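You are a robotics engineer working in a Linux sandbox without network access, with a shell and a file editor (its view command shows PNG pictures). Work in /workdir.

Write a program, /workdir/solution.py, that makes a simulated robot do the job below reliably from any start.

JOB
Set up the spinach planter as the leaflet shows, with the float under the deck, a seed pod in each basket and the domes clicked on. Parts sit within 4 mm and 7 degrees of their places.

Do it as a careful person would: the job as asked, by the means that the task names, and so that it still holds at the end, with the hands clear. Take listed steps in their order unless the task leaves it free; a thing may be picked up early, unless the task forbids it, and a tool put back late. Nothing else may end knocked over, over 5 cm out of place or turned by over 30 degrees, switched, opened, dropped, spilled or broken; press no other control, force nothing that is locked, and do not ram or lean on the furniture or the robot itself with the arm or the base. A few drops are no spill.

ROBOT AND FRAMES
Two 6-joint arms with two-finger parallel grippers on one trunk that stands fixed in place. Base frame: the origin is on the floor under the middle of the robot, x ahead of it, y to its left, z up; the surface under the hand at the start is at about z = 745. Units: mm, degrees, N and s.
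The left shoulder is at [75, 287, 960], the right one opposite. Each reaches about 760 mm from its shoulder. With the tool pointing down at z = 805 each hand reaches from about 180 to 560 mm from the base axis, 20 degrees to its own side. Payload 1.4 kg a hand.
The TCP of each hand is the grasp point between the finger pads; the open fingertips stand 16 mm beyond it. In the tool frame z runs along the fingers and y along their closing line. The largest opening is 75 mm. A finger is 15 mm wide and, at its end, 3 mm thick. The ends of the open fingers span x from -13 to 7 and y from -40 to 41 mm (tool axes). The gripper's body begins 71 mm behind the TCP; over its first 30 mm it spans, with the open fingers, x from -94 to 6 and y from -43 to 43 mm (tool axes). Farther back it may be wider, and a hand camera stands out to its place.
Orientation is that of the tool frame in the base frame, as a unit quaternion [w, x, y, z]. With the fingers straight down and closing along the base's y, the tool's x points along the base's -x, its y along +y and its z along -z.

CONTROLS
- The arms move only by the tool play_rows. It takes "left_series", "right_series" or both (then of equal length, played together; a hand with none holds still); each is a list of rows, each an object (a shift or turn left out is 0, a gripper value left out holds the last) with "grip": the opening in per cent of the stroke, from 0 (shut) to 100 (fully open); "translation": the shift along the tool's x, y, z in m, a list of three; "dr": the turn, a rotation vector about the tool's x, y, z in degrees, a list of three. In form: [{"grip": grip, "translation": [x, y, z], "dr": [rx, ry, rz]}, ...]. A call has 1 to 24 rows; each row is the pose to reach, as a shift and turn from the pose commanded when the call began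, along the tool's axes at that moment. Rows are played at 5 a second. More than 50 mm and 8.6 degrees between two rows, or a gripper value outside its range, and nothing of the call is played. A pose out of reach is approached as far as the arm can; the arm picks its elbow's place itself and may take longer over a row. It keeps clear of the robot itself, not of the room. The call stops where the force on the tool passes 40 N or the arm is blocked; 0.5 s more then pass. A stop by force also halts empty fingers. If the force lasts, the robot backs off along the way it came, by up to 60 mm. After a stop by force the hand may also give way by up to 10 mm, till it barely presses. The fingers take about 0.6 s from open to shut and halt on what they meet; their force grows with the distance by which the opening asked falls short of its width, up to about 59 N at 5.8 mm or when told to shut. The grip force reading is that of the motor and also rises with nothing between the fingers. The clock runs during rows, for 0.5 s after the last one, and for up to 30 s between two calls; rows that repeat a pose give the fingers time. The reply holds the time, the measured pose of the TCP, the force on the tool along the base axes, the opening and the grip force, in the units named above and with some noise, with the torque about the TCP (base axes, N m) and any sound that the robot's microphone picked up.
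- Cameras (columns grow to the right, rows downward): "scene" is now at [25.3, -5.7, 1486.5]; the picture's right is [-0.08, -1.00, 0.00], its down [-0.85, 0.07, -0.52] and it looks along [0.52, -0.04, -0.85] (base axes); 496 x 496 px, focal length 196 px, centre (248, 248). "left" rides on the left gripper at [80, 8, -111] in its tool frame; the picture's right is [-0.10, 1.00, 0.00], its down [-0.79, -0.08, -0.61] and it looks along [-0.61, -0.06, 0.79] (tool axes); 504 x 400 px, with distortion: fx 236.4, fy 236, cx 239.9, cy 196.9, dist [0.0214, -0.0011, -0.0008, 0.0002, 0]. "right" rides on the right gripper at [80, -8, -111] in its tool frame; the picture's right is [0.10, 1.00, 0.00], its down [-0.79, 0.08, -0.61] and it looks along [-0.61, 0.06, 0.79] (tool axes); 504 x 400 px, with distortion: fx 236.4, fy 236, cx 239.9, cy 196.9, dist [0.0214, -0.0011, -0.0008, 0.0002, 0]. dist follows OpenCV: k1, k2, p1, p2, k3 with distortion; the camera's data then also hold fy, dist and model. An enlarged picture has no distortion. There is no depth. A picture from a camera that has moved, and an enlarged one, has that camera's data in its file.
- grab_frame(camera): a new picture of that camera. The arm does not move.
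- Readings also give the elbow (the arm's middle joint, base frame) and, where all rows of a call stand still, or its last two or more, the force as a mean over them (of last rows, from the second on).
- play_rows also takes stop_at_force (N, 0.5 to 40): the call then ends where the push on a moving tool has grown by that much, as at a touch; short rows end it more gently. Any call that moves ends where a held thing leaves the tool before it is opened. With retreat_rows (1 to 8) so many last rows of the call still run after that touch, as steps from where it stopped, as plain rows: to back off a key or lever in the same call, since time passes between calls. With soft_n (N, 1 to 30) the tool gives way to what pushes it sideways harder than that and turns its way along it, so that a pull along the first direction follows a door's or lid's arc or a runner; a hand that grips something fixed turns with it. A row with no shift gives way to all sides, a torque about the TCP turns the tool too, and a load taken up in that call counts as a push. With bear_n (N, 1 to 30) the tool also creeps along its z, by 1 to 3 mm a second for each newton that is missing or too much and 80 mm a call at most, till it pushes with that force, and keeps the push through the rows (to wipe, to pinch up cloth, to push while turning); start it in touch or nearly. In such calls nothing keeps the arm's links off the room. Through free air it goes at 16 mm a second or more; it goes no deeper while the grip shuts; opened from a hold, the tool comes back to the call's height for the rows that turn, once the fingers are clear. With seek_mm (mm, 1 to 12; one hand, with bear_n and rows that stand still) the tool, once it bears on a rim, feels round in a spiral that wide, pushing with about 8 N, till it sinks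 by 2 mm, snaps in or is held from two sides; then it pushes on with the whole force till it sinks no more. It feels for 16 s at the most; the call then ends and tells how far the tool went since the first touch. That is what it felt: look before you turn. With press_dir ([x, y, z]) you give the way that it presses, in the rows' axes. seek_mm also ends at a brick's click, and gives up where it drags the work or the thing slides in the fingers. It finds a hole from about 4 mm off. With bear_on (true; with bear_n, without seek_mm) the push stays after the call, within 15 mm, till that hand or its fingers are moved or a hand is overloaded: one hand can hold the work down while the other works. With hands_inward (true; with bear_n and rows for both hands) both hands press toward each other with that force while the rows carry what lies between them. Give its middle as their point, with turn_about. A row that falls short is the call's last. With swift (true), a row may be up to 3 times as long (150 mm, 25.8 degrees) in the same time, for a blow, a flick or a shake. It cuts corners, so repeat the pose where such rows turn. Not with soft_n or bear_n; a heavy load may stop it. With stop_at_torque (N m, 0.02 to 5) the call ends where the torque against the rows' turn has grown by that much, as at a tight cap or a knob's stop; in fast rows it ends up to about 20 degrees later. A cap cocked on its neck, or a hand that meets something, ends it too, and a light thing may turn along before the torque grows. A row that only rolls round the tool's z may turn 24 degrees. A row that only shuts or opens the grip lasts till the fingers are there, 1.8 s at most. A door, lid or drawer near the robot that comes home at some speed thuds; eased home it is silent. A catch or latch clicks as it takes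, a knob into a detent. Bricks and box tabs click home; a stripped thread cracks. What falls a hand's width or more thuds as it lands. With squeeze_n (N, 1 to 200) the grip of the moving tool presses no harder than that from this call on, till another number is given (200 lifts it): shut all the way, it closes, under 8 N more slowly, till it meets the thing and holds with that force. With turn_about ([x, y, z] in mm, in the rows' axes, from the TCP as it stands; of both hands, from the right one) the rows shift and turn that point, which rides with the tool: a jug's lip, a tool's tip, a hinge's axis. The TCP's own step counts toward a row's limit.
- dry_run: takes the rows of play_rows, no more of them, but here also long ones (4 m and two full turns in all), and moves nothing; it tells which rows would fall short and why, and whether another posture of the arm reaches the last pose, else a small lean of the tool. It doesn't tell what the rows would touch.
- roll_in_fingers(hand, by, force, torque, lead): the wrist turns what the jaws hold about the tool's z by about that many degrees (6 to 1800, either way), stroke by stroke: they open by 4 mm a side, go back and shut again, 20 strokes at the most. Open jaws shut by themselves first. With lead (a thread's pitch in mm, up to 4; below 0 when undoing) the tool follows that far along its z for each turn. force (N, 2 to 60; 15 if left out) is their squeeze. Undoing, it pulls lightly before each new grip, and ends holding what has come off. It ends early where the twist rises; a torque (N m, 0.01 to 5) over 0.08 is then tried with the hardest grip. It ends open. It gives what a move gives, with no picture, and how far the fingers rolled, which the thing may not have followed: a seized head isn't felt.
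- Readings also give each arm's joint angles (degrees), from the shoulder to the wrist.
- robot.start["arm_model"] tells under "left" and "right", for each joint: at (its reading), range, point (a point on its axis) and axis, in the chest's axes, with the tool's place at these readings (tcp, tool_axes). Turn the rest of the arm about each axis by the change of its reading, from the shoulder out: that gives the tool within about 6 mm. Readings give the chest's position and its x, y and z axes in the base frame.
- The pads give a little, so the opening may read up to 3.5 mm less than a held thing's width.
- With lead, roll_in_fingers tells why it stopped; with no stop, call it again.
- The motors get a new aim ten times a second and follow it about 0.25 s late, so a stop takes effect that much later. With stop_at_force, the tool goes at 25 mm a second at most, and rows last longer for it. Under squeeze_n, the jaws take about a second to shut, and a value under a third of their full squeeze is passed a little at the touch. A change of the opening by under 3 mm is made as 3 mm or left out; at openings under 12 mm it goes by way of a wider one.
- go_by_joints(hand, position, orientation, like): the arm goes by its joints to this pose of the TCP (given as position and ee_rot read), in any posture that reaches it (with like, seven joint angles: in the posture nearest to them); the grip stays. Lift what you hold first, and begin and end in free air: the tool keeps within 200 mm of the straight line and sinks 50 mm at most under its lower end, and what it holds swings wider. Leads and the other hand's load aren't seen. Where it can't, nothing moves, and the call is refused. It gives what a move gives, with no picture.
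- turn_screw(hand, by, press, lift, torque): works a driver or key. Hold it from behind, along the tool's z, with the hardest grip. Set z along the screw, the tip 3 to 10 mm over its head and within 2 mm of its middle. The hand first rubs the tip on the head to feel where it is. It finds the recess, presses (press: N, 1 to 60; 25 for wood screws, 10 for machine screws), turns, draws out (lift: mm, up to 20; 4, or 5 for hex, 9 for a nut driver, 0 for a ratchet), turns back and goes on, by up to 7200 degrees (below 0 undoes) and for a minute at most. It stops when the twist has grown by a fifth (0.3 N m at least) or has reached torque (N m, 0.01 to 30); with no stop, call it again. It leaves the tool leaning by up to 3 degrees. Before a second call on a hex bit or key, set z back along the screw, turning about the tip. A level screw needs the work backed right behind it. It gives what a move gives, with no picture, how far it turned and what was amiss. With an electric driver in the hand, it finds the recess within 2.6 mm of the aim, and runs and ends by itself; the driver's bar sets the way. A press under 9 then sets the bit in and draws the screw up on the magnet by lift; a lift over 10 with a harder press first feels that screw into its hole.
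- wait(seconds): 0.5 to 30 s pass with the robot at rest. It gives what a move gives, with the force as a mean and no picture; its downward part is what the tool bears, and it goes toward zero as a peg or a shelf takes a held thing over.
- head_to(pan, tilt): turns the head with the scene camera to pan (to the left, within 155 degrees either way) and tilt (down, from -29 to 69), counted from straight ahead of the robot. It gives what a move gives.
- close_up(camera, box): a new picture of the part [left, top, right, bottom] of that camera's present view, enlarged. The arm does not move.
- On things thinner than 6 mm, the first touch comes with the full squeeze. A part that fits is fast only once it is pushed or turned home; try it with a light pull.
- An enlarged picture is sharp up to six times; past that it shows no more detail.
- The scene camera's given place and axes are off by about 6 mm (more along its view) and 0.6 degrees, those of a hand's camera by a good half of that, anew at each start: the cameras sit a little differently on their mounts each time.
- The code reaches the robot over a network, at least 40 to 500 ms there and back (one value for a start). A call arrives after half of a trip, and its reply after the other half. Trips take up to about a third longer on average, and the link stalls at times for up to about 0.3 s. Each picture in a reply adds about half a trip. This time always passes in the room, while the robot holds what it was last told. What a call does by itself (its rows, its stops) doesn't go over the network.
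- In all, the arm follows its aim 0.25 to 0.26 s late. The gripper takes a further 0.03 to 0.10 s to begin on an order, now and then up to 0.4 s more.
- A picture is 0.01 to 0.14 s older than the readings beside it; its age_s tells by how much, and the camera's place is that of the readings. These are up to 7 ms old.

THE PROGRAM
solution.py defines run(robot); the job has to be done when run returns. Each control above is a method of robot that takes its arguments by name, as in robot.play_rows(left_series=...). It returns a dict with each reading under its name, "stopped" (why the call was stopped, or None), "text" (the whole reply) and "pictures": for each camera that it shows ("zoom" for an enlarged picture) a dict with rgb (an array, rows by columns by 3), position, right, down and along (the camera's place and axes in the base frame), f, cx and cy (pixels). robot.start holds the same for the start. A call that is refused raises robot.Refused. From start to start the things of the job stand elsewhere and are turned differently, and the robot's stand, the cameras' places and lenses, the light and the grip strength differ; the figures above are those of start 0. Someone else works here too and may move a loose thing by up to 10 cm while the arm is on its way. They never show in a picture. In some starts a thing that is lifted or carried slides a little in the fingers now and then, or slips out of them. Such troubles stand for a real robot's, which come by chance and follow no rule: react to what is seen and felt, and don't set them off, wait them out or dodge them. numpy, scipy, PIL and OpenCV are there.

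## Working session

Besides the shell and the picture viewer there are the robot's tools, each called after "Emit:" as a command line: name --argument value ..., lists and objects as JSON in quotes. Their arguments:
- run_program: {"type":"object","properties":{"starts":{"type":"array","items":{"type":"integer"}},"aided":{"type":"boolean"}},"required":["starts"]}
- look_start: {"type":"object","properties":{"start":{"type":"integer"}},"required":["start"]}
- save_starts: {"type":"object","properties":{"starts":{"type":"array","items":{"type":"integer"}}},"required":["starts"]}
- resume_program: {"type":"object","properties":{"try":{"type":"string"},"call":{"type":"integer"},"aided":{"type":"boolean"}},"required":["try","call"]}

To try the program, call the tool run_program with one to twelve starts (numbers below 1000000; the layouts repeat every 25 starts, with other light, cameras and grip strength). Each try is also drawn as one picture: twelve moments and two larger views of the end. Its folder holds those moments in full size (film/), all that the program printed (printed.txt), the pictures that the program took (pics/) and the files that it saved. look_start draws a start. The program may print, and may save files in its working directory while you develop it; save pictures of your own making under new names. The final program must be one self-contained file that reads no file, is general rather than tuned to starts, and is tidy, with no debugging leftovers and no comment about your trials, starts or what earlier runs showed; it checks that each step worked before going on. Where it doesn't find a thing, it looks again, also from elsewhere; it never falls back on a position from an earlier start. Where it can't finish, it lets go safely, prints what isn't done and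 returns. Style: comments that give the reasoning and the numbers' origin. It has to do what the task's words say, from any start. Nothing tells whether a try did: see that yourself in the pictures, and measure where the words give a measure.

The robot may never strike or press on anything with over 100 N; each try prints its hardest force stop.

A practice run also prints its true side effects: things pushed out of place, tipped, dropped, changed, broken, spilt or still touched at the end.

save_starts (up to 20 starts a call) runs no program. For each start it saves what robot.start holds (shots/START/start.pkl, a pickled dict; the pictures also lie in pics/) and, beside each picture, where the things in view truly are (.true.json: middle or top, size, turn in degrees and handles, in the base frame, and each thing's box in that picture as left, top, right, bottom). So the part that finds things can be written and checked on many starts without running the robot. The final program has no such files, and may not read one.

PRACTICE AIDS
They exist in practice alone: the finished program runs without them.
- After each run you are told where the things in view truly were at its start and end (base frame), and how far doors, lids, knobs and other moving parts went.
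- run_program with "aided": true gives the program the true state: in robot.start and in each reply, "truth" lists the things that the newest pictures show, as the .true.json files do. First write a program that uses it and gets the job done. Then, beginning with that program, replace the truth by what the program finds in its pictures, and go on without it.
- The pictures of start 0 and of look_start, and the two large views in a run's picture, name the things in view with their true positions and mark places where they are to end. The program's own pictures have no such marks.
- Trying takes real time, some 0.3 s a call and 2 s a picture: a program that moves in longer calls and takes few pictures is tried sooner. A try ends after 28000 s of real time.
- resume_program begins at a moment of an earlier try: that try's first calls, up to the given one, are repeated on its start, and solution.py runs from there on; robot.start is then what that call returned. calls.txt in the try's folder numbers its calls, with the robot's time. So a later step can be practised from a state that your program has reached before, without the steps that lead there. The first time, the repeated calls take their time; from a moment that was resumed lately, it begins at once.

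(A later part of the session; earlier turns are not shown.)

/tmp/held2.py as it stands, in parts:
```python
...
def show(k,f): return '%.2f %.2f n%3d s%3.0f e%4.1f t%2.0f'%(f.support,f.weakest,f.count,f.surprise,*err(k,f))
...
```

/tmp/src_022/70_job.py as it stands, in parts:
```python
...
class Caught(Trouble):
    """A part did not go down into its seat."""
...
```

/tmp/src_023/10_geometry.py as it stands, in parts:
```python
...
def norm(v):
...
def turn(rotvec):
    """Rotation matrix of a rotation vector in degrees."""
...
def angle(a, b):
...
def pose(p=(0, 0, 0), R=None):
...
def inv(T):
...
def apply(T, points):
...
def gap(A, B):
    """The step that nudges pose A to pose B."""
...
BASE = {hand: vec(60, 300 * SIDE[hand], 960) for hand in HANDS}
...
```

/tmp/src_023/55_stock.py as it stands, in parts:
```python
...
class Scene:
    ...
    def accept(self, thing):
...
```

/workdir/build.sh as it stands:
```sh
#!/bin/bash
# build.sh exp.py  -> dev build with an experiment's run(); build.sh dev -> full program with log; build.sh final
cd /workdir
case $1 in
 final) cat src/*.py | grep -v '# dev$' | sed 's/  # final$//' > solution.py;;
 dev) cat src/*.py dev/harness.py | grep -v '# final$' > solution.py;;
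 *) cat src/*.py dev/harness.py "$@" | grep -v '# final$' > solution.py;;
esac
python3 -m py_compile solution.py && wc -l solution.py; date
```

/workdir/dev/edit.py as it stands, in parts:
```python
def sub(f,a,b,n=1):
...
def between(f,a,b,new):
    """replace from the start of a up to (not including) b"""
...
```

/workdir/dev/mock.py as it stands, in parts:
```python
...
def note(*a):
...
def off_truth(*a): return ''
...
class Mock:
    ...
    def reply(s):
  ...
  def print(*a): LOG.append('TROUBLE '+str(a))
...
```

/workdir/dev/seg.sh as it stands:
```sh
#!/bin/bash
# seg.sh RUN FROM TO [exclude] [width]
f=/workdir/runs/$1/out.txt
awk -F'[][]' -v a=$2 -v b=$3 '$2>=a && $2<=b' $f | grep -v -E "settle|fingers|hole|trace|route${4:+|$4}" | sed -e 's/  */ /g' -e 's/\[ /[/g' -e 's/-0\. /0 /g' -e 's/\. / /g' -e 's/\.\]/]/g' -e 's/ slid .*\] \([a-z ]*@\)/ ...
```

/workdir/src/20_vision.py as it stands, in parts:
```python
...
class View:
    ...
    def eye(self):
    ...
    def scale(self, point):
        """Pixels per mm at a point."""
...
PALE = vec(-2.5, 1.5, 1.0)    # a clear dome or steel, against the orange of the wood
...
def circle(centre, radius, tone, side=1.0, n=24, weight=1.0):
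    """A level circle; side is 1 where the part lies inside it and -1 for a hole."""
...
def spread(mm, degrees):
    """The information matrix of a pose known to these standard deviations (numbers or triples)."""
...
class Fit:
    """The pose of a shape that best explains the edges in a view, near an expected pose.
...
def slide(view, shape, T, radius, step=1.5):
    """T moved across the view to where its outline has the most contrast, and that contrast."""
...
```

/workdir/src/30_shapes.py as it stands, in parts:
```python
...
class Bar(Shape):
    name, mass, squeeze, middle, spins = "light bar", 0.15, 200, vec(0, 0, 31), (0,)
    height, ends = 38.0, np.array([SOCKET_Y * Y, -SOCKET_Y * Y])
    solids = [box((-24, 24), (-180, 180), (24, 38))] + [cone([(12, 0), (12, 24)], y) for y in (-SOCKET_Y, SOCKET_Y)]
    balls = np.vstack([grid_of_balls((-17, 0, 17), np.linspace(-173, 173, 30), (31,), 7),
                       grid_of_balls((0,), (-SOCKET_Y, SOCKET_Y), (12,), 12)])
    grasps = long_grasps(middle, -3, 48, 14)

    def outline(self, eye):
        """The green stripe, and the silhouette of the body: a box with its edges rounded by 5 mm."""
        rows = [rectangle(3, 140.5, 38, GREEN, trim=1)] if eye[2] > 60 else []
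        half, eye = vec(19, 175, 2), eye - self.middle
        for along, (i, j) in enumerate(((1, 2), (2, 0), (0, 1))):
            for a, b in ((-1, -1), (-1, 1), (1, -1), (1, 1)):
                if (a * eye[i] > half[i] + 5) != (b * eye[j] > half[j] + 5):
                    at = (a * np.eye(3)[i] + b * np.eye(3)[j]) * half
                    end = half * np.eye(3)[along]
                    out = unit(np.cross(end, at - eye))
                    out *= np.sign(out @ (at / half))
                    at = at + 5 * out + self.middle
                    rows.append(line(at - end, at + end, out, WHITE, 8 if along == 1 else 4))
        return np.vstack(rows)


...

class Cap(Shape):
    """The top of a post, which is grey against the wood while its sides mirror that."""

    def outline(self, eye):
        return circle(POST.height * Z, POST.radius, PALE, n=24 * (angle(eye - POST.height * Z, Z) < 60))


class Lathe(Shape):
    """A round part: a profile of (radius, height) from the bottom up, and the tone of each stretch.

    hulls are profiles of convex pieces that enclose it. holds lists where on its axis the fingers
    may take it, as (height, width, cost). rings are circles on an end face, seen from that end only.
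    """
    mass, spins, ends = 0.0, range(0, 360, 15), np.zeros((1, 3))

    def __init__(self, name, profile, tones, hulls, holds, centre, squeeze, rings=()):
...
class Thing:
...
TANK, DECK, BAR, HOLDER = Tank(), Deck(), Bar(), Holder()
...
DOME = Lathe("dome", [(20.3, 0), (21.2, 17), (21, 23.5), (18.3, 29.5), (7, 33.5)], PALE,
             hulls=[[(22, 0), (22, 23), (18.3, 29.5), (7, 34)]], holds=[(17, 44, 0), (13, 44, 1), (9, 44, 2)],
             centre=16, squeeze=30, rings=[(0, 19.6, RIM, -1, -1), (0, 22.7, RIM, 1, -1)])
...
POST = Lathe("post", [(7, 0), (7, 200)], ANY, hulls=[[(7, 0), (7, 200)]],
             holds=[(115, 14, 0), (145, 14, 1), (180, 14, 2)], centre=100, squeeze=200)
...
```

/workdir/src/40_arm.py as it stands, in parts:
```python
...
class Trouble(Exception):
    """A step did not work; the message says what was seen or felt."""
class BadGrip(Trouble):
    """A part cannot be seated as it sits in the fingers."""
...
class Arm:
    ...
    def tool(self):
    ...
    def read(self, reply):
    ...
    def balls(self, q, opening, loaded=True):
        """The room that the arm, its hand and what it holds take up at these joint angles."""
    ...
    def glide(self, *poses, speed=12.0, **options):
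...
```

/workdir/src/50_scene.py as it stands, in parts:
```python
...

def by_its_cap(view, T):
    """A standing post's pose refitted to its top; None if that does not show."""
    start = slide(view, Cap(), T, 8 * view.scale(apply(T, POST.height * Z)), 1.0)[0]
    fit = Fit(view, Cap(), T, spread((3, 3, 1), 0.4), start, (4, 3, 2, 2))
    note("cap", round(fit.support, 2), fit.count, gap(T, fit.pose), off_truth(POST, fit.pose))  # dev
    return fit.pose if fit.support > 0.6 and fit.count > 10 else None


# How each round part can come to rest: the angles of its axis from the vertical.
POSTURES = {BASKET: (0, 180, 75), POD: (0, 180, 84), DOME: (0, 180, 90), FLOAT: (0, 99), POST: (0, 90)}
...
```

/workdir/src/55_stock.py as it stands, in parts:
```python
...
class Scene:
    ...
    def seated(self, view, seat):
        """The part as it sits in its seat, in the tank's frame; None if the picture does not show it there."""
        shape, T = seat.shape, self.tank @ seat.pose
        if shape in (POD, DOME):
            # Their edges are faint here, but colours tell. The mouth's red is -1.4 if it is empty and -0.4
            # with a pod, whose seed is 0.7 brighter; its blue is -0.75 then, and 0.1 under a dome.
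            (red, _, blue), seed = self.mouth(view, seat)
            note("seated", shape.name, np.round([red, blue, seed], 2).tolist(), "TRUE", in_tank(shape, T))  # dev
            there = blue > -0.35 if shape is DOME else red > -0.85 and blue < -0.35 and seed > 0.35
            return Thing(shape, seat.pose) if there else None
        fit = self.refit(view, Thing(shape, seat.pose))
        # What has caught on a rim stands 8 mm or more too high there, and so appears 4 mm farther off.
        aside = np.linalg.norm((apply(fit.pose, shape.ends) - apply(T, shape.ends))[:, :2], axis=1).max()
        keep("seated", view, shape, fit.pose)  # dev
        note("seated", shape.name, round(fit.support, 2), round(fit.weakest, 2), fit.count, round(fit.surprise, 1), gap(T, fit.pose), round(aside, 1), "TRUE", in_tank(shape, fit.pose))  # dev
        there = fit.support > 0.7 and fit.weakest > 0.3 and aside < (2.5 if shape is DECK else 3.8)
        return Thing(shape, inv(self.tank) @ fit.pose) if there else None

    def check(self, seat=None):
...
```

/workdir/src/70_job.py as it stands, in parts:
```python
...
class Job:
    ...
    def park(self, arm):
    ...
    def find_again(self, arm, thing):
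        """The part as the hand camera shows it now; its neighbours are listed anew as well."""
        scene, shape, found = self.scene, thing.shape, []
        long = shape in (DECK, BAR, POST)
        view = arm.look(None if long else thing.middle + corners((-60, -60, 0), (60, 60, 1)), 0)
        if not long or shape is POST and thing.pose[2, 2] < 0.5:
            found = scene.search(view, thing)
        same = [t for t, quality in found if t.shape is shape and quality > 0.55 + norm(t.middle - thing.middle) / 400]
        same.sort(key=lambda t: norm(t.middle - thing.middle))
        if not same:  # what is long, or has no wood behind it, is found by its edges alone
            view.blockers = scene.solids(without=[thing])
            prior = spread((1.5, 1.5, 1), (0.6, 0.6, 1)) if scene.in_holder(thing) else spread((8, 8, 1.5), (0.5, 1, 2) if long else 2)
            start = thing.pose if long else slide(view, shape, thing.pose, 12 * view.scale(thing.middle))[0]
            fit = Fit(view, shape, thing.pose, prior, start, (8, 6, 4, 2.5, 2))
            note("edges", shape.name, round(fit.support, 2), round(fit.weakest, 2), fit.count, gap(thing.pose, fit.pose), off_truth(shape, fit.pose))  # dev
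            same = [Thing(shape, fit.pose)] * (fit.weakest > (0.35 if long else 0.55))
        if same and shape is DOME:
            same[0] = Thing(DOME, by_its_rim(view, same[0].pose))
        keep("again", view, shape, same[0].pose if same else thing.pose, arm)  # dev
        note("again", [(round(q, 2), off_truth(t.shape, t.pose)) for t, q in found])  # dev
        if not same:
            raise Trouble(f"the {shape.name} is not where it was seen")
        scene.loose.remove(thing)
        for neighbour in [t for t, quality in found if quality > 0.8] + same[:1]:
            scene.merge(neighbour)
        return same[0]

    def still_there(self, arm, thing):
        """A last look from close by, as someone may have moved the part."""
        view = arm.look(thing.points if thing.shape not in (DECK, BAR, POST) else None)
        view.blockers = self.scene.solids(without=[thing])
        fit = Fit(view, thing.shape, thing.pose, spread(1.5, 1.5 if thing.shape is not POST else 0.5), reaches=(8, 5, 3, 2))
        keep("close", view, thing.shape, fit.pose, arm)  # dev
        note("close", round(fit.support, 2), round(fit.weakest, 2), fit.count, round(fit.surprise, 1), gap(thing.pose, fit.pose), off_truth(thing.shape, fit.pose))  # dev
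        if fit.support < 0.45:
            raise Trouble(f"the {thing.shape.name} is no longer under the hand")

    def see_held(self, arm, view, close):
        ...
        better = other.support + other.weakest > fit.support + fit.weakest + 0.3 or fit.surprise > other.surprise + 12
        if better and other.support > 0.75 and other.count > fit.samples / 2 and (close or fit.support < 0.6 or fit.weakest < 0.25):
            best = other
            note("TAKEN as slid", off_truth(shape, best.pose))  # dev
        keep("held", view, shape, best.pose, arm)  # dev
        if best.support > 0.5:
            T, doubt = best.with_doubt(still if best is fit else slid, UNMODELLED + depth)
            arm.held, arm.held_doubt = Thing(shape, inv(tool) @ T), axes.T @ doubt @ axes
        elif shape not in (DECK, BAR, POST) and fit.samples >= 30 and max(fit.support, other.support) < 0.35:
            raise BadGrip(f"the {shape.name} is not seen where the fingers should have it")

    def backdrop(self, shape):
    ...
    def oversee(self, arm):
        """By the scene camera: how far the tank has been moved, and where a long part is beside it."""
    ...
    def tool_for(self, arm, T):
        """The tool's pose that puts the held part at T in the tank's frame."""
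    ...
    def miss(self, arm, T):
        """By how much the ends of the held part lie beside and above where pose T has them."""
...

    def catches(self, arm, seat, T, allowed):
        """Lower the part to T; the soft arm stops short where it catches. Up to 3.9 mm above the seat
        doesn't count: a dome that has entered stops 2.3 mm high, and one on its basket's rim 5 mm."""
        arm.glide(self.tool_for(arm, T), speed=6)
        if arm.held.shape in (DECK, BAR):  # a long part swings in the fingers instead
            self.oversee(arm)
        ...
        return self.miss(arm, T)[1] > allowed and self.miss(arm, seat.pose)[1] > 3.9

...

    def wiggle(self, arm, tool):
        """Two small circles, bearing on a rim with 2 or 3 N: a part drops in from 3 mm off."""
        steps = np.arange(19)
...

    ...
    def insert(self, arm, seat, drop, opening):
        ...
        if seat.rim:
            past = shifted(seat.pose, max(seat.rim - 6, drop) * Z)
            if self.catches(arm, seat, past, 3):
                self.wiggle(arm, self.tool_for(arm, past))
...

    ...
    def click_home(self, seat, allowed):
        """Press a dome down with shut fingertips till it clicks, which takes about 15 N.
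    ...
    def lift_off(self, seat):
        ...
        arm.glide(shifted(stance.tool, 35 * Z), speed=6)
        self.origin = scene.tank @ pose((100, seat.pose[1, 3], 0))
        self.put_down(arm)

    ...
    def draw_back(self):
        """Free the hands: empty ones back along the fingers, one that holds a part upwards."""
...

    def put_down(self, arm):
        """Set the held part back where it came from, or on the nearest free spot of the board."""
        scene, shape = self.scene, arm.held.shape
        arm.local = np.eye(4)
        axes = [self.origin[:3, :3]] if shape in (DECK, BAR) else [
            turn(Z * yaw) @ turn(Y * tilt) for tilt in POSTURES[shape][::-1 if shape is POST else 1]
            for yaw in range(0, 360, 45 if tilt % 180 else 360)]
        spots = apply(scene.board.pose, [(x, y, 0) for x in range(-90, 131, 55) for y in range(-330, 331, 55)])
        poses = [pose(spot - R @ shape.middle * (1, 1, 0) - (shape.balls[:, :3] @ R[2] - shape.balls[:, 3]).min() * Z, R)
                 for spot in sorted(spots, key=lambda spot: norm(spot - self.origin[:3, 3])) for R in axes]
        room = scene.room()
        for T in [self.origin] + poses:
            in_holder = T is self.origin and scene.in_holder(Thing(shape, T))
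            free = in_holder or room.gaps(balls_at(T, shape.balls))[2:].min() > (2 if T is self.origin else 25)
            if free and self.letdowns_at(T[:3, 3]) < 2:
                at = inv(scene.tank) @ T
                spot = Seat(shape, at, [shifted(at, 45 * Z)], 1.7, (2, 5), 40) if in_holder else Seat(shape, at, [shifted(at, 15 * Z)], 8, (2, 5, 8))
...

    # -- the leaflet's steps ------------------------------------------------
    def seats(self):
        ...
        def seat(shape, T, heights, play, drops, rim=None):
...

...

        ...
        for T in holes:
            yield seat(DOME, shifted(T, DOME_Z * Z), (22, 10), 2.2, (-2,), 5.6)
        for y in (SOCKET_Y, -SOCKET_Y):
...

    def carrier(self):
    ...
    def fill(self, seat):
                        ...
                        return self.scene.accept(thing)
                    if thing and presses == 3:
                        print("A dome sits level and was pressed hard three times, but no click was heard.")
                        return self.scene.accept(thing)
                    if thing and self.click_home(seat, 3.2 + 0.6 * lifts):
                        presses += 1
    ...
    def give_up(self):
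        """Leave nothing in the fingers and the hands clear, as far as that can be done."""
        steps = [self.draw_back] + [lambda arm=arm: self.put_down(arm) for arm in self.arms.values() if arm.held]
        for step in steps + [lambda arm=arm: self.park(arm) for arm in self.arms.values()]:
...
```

```bash
cd /workdir && dev/seg.sh 023_start4 40 160 "survey" 170 | cut -c1-170 | head -50; grep -h "seated float" runs/02[23]_start*/out.txt | sed 's/  */ /g' | awk '$4>0.5' | cut -c1-130
```

```text
[42] calib right 291 0.96 0.89 [0 2 1.3 0.3 -0.1 0.2]
[44] calib right 278 0.76 0.37 [-0.6 -1.7 0.3 0.2 0.1 0.1]
[47] calib right 331 0.95 0.79 [0.7 0 2 0.1 -0.2 0 ]
[49] calib right 283 0.92 0.59 [1.5 -1.2 0 -0.1 0.1 -0.2]
[54] [-0.1 0.5 0.6 -0.9 2.2 -1.4 2.3 0.2 2.9 0 -1.2 0 2 0.7 -2.3 0.2 0.3 0 0 0 0.3 0.2] [([-0., 0., 0., 0., 0., 0]), ([0., 0., 0., -0., -0., -0])]
[54] ===== 0 float cpu 18
[55] seated float 0.24 0.04 18 0.9 [-1.1 1.5 0 -0.2 -0.1 0 ] 1.9 TRUE (([-57., -260., 47]), 0, -28.0)
[58] plan right 1.4 [261.9 -395.2 779.1] tilt 1 q [-33 5 134 41 -2 42] 29 hold [0 0 76] 0
[60] again [(0.92, 'float@[263 -395 805] t0 ERR [0.2 0.1 0.8] t0')]
[60] plan right 0.7 [262.7 -395.2 779.8] tilt 0 q [-32 6 133 42 -1 44] 29 hold [0 0 76] 0
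[62] close 0.92 0.63 86 0.7 [-0.4 -0.1 1 -0.3 -0.1 0 ] float@[262 -395 806] t0 ERR [-0.3 0.3 1.7] t0
[63] reach [-1.6 -0.1 -0.9 0.2 0.6 0.1]
[65] grip [-1.7 0.4 -1.3 0.2 0.5 0 ] width 7.9 9
[68] held 1.0 1.0 49 3.6 [1.1 -0.6 1.4 -0.3 0 0 ] float@[381 -301 896] t0 ERR [-0.7 1.7 1.5] t0
[69] place q [-6 17 97 67 -2 56] (2.000000000000057, 25)
[72] bearings 0.88 0.55 130 [-0.5 -0.7 0.3 0.1 -0.1 -0.1] float@[320 -250 877] t0 ERR [-1.5 -0.3 0.6] t0
[74] lined [0.5 0 ] 0.1
[75] lower [1.8 -1.2] [0.1, -0.2, 2.3] float@[320 -252 823] t0 ERR [-1.4 -0.7 0.8] t1
[77] lined [0.6 -0.3] 0.2
[78] lower [1.7 -1.3] [0.0, -0.4, 0.9] float@[320 -252 814] t0 ERR [-1.4 -0.7 0.7] t1
[79] lower [2.1 -0.7] [-0.3, -0.5, 2.8] float@[320 -251 809] t0 ERR [-1.8 -1 1.3] t1
[84] seated float 0.76 0.3 58 1.6 [-1.6 1.4 0 -0.2 -0.6 0 ] 2.1 TRUE (([-1., -114., 51]), 0, 2.0)
[110] PRINT no float is in sight; trying again
[113] seated float 0.72 0.21 55 1.6 [-1.5 1.4 0 -0.2 -0.7 0 ] 2.1 TRUE (([-1., -114., 51]), 0, 2.0)
[139] PRINT no float is in sight; trying again
[142] seated float 0.72 0.39 55 1.9 [-1.6 1.4 0 -0.3 -0.8 0 ] 2.1 TRUE (([-1., -114., 51]), 0, 2.0)
[142] ===== 1 deck cpu 43
[143] seated deck 0.07 0.04 14 4.4 [3.8 0.6 0 0 0 0.5] 5.0 TRUE (([100., 0., 18]), 0, -90.0)
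[146] plan right 2.5 [423.8 -137 775.1] tilt 0 q [21 29 115 18 5 22] 42 hold [-1.3 -33.1 16.6] 20
[148] edges deck 1.0 1.0 166 [-2.1 0.3 0.9 -0.2 -0.2 0.1] deck@[422 -137 776] t0 ERR [-1.3 0.7 1 ] t0
[148] again []
[148] plan right 1.2 [421.7 -136.7 776 ] tilt 0 q [21 29 115 18 5 22] 42 hold [-1.3 -33.1 16.6] 20
[150] close 1.0 1.0 121 0.9 [0.1 -0.6 0.1 0 -0.3 0 ] deck@[422 -137 776] t1 ERR [-1.3 0.1 1.1] t0
[151] reach [-1.2 0 0.2 0.2 0.2 0.2]
[153] grip [-0.7 -0.7 0.4 0 0.1 0 ] width 20.2 22
[156] held 0.91 0.65 148 3.4 [0.3 0.6 1.7 0.2 0.3 -0.2] deck@[425 -135 885] t0 ERR [-0.7 0.6 2.2] t0
[157] held 0.95 0.77 124 0.5 [-0.2 -0.5 -0.2 0 0 0 ] deck@[425 -135 885] t1 ERR [-0.8 0 1.7] t0
[157] place q [21 18 102 41 5 22] (5.3290705182007514e-14, 37)
[86] seated float 0.95 0.87 70 1.5 [-1.4 -0.7 -0. -0.1 0.4 -0. ] 1.6 TRUE (([ -1., -115., 51.]), 0, -174.0)
[107] seated float 0.9 0.69 70 1.4 [-0.7 0.4 -0. 0.9 0.5 0. ] 0.8 TRUE (([ 0., -115., 51.]), 0, 145.0)
[91] seated float 0.84 0.63 64 1.6 [-1.9 0. -0. 0.6 0.6 -0. ] 1.9 TRUE (([ -1., -115., 51.]), 0, 75.0)
[81] seated float 0.99 0.93 69 1.0 [-0.6 0.1 -0. -0.3 -0.2 0. ] 0.6 TRUE (([ -0.1, -113.9, 51. ]), 0, 30.0)
[87] seated float 0.74 0.36 55 1.5 [-1. 1.1 -0. -0.4 -0.8 -0. ] 1.5 TRUE (([ -1., -114., 51.]), 0, -13.0)
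[106] seated float 0.94 0.74 68 1.6 [ 0.1 1. -0. 0.7 -0.7 -0. ] 1.0 TRUE (([ 1.1, -114.9, 51. ]), 0, 86.0)
[93] seated float 0.95 0.75 72 1.0 [-0.5 -1.2 0. 0.1 0.4 0. ] 1.3 TRUE (([ 0., -116., 51.]), 0, -175.0)
[107] seated float 0.88 0.65 69 0.6 [-0.6 -0. -0. 0.5 0.5 -0. ] 0.6 TRUE (([ 0.1, -115.8, 51. ]), 0, -36.0)
[87] seated float 0.96 0.74 67 0.8 [-0.2 0.2 0. -0.4 -0. -0. ] 0.3 TRUE (([ -0.1, -114. , 51. ]), 0, 45.0)
[84] seated float 0.76 0.3 58 1.6 [-1.6 1.4 -0. -0.2 -0.6 0. ] 2.1 TRUE (([ -1., -114., 51.]), 0, 2.0)
[113] seated float 0.72 0.21 55 1.6 [-1.5 1.4 -0. -0.2 -0.7 -0. ] 2.1 TRUE (([ -1., -114., 51.]), 0, 2.0)
[142] seated float 0.72 0.39 55 1.9 [-1.6 1.4 -0. -0.3 -0.8 -0. ] 2.1 TRUE (([ -1., -114., 51.]), 0, 2.0)
[86] seated float 0.94 0.75 68 1.8 [-0.6 0.7 -0. 1. -0.2 0. ] 0.9 TRUE (([ -0.9, -115.1, 51. ]), 0, -40.0)
[82] seated float 0.93 0.85 70 2.1 [-0.8 -1.4 -0. -0.5 -0.9 -0. ] 1.6 TRUE (([ -0.9, -116. , 51. ]), 0, -65.0)
```

```bash
cd /workdir && grep -E "seated (float|basket|post|deck|light)" runs/02[123]_start*/out.txt | sed -e 's/  */ /g' -e 's/light bar/bar/' -e 's/runs\///' -e 's/\/out.txt:/ /' | awk '$5>0.45 && ($5<0.82 || $6<0.4)' | sed -e 's/\[[^]]*\] \([0-9.]*\) TRUE/\1/' | cut -c1-110 | head -40
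```

```text
022_start2 [975] seated post 0.76 0.38 35 0.5 0.6 (([ 0.3, 163.8, 120. ]), 0, 105.0)
022_start2 [1006] seated post 0.8 0.7 36 0.4 0.7 (([ 0.2, -164.3, 120. ]), 0, -85.0)
022_start2 [1040] seated bar 0.93 0.39 168 0.6 2.0 (([ 0.2, -0.3, 215. ]), 0, -90.0)
022_start4 [87] seated float 0.74 0.36 55 1.5 1.5 (([ -1., -114., 51.]), 0, -13.0)
023_start11 [775] seated post 0.73 0.52 33 0.5 0.7 (([ 0.6, 164.9, 120. ]), 0, -34.0)
023_start11 [826] seated post 0.8 0.76 36 0.3 0.3 (([ 0.1, -164.2, 120. ]), 0, -90.0)
023_start4 [84] seated float 0.76 0.3 58 1.6 2.1 (([ -1., -114., 51.]), 0, 2.0)
023_start4 [113] seated float 0.72 0.21 55 1.6 2.1 (([ -1., -114., 51.]), 0, 2.0)
023_start4 [142] seated float 0.72 0.39 55 1.9 2.1 (([ -1., -114., 51.]), 0, 2.0)
023_start5 [652] seated post 0.78 0.71 36 0.2 0.3 (([ 0. , -164.3, 120. ]), 0, -60.0)
023_start6 [581] seated post 0.8 0.59 37 0.2 0.1 (([ 0.3, 164.1, 120. ]), 0, -75.0)
023_start6 [620] seated post 0.78 0.63 36 1.1 0.9 (([ 0.3, -163.9, 120. ]), 0, -59.0)
```

```bash
cd /workdir && for s in float basket post deck light; do echo -n "$s: "; grep -h -E "seated $s" runs/0[12][0-9]_start*/out.txt | sed -e 's/  */ /g' -e 's/light bar/bar/' | awk '$4<=0.72{print $4"/"$5}' | sort -rn | head -12 | tr '\n' ' '; echo; done
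```

```text
float: 0.72/0.39 0.72/0.21 0.32/0.05 0.29/0.05 0.29/0.05 0.29/0.03 0.28/0.04 0.27/0.05 0.26/0.05 0.25/0.04 0.24/0.05 0.24/0.04 
basket: 0.36/0.12 0.34/0.1 0.33/0.14 0.33/0.11 0.31/0.09 0.3/0.13 0.3/0.11 0.3/0.1 0.3/0.09 0.3/0.07 0.3/0.07 0.29/0.11 
post: 0.67/0.2 0.27/0.14 0.17/0.09 0.16/0.1 0.15/0.07 0.15/0.04 0.13/0.04 0.13/0.03 0.13/0.02 0.11/0.05 0.11/0.02 0.11/0.01 
deck: 0.65/0.27 0.65/0.25 0.64/0.25 0.64/0.25 0.64/0.25 0.37/0.05 0.19/0.07 0.18/0.07 0.18/0.07 0.17/0.06 0.17/0.06 0.16/0.12 
light: 0.21/0.06 0.17/0.04 0.11/0.04 0.11/0.01 0.09/0.06 0.08/0.05 0.07/0.03 0.04/0.03 
```

```bash
cd /workdir && cat > /tmp/e4.py <<'EOF'
exec(open('/workdir/dev/edit.py').read())
sub('s','''        there = fit.support > 0.7 and fit.weakest > 0.3 and aside < (2.5 if shape is DECK else 3.8)
        return Thing(shape, inv(self.tank) @ fit.pose) if there else None
''','''        # An empty seat shows up to 0.4 of a round part's edges; a long one that is askew keeps most of its own.
        shows = fit.support > 0.7 and fit.weakest > 0.25 if shape in (DECK, BAR) else fit.support > 0.55
        return Thing(shape, inv(self.tank) @ fit.pose) if shows and aside < (2.5 if shape is DECK else 3.8) else None
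''')
between('3','class Cap(Shape)','class Lathe','''class Cap(Shape):
    """The flat of a post's top, which is grey against the wood while its sides mirror that."""
    grain = 2.2  # at the post's foot, which is nearly three times as far from the hand camera

    def outline(self, eye):
        return circle(POST.height * Z, 6, PALE, n=24 * (angle(eye - POST.height * Z, Z) < 60))


''')
between('5','def by_its_cap','# How each round part can come','''def by_its_cap(view, thing):
    """A standing post refitted to its top, in a list that is empty if that does not show."""
    if thing.shape is not POST:
        return []
    start = slide(view, Cap(), thing.pose, 8 * view.scale(apply(thing.pose, POST.height * Z)), 1.0)[0]
    fit = Fit(view, Cap(), thing.pose, spread((3, 3, 1), 0.4), start, (4, 3, 2, 2))
    note("cap", round(fit.support, 2), fit.count, gap(thing.pose, fit.pose), off_truth(POST, fit.pose))  # dev
    return [Thing(POST, fit.pose)] * (fit.support > 0.55 and fit.count > 10)


''')
sub('7','''            same = [Thing(shape, fit.pose)] * (fit.weakest > (0.35 if long else 0.55))
''','''            same = by_its_cap(view, thing) or [Thing(shape, fit.pose)] * (fit.weakest > (0.35 if long else 0.55))
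''')
sub('7','''        if fit.support < 0.45:
            raise Trouble(f"the {thing''','''        if fit.support < 0.45 and not by_its_cap(view, thing):
            raise Trouble(f"the {thing''')
# domes in the fingers
sub('7','''        elif shape not in (DECK, BAR, POST) and fit.samples >= 30 and max(fit.support, other.support) < 0.35:
            raise BadGrip(f"the {shape.name} is not seen where the fingers should have it")
''','''        elif shape not in (DECK, BAR, POST) and fit.samples >= 30 and (shape is DOME or max(fit.support, other.support) < 0.35):
            raise BadGrip(f"the {shape.name} is not seen where the fingers should have it")
        if shape is DOME and angle(arm.held.pose[:3, 2], tool[:3, :3].T @ expected[:3, 2]) > 6:
            raise BadGrip("the dome has tipped in the fingers")
''')
# lowering
between('7','    def catches','    def wiggle','''    def catches(self, arm, T, allowed):
        """Lower the part to T; the soft arm stops short where it catches."""
        arm.glide(self.tool_for(arm, T), speed=6)
        if arm.held.shape in (DECK, BAR):  # a long part swings in the fingers instead
            self.oversee(arm)
        note("lower", np.round(self.miss(arm, T), 1), arm.reply[arm.hand + "_force"], off_truth(arm.held.shape, arm.tool @ arm.held.pose))  # dev
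        return self.miss(arm, T)[1] > allowed

    def lower(self, arm, seat, T):
        # A dome that stops on its basket's rim, 7 mm short, slips on once it is let go or pressed.
        allowed = 4.5 + 6.5 * (seat.shape is DOME or seat.play > 5)
        if self.catches(arm, T, allowed) or self.miss(arm, T)[0] > seat.play + 4:
            aside, short = self.miss(arm, T)
            raise Caught(f"the {seat.shape.name} ended {short:.0f} mm above and {aside:.0f} mm beside its place")

''')
sub('7','if self.catches(arm, seat, past, 3):','if self.catches(arm, past, 3):')
sub('7','(22, 10), 2.2, (-2,), 5.6)','(22, 10), 2.2, (-2,))')
sub('7','''                    if thing and presses == 3:
                        print("A dome sits level and was pressed hard three times, but no click was heard.")
                        return self.scene.accept(thing)
                    if thing and self.click_home(''','''                    if thing and presses < 2 and self.click_home(''')
sub('7','''        self.origin = scene.tank @ pose((100, seat.pose[1, 3], 0))
''','')
between('7','    def put_down','    # -- the leaflet','''    def put_down(self, arm):
        """Set the held part down: a long one back where it came from if that is free, others
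        on a free spot of the board that is well within reach, upright if they can be."""
        scene, shape = self.scene, arm.held.shape
        arm.local, home = np.eye(4), [self.origin] * (shape in (DECK, BAR, POST))
        axes = [self.origin[:3, :3]] if shape in (DECK, BAR) else [
            turn(Z * yaw) @ turn(Y * tilt) for tilt in POSTURES[shape][::-1 if shape is POST else 1]
            for yaw in range(0, 360, 45 if tilt % 180 else 360)]
        near = self.origin[:3, 3] if home else BASE[arm.hand] + 330 * X
        spots = sorted(apply(scene.board.pose, [(x, y, 0) for x in range(-120, 131, 50) for y in range(-330, 331, 55)]),
                       key=lambda spot: norm(spot - near))
        poses = [pose(spot - R @ shape.middle * (1, 1, 0) - (shape.balls[:, :3] @ R[2] - shape.balls[:, 3]).min() * Z, R)
                 for R in axes for spot in spots]
        room = scene.room()
        for T in home + poses:
''' + open('/workdir/src/70_job.py').read().split("        for T in [self.origin] + poses:\n")[1].split('    # -- the leaflet')[0])
EOF
python3 /tmp/e4.py && sed -n '/def put_down/,/the leaflet/p' src/70_job.py && ./build.sh dev && time python3 dev/mock.py 2 | tail -30
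```

```text
    def put_down(self, arm):
        """Set the held part down: a long one back where it came from if that is free, others
        on a free spot of the board that is well within reach, upright if they can be."""
        scene, shape = self.scene, arm.held.shape
        arm.local, home = np.eye(4), [self.origin] * (shape in (DECK, BAR, POST))
        axes = [self.origin[:3, :3]] if shape in (DECK, BAR) else [
            turn(Z * yaw) @ turn(Y * tilt) for tilt in POSTURES[shape][::-1 if shape is POST else 1]
            for yaw in range(0, 360, 45 if tilt % 180 else 360)]
        near = self.origin[:3, 3] if home else BASE[arm.hand] + 330 * X
        spots = sorted(apply(scene.board.pose, [(x, y, 0) for x in range(-120, 131, 50) for y in range(-330, 331, 55)]),
                       key=lambda spot: norm(spot - near))
        poses = [pose(spot - R @ shape.middle * (1, 1, 0) - (shape.balls[:, :3] @ R[2] - shape.balls[:, 3]).min() * Z, R)
                 for R in axes for spot in spots]
        room = scene.room()
        for T in home + poses:
            in_holder = T is self.origin and scene.in_holder(Thing(shape, T))
            free = in_holder or room.gaps(balls_at(T, shape.balls))[2:].min() > (2 if T is self.origin else 25)
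            if free and self.letdowns_at(T[:3, 3]) < 2:
                at = inv(scene.tank) @ T
                spot = Seat(shape, at, [shifted(at, 45 * Z)], 1.7, (2, 5), 40) if in_holder else Seat(shape, at, [shifted(at, 15 * Z)], 8, (2, 5, 8))
                way = self.orient(arm, spot)
                if way:
                    self.letdowns.append(T[:3, 3])
                    self.insert(arm, spot, *way)
                    return self.letdowns.pop()
        raise Trouble(f"no free spot for the {shape.name}")

    # -- the leaflet's steps ------------------------------------------------
2561 solution.py
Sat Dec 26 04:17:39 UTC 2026
layout 2 [ 316. -130.  757.]
   | dome | meet [ 430.  -116.2  991.9] [  2.4  12.9 143.1 -66.6 -57.8  40.1] [-31.1  42.7  81.5   3.4  59.6 -91.9] hold [-0.  0. 17.] 30
264 1993 53
real	0m53.772s
user	1m39.501s
sys	0m0.168s
```

```bash
cd /workdir && cat > /tmp/e5.py <<'EOF'
exec(open('/workdir/dev/edit.py').read())
between('7','        steps = [self.draw_back]','\n\ndef run','''        for _ in range(8):
            try:
                self.draw_back()
                while self.carrier():
                    self.put_down(self.carrier())
                for arm in self.arms.values():
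                    self.park(arm)
                return
            except (Trouble, ValueError) as trouble:
                print(trouble)
''')
EOF
python3 /tmp/e5.py && ./build.sh dev && tail -32 src/70_job.py | head -20
```

```text
2565 solution.py
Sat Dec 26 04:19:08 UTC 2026
                failures += 6 if isinstance(trouble, BadGrip) else 1
        raise Trouble(f"a {seat.shape.name} is still not in its place")

    def give_up(self):
        """Leave nothing in the fingers and the hands clear, as far as that can be done."""
        for _ in range(8):
            try:
                self.draw_back()
                while self.carrier():
                    self.put_down(self.carrier())
                for arm in self.arms.values():
                    self.park(arm)
                return
            except (Trouble, ValueError) as trouble:
                print(trouble)


def run(robot):
    job = Job(robot)
    try:
```

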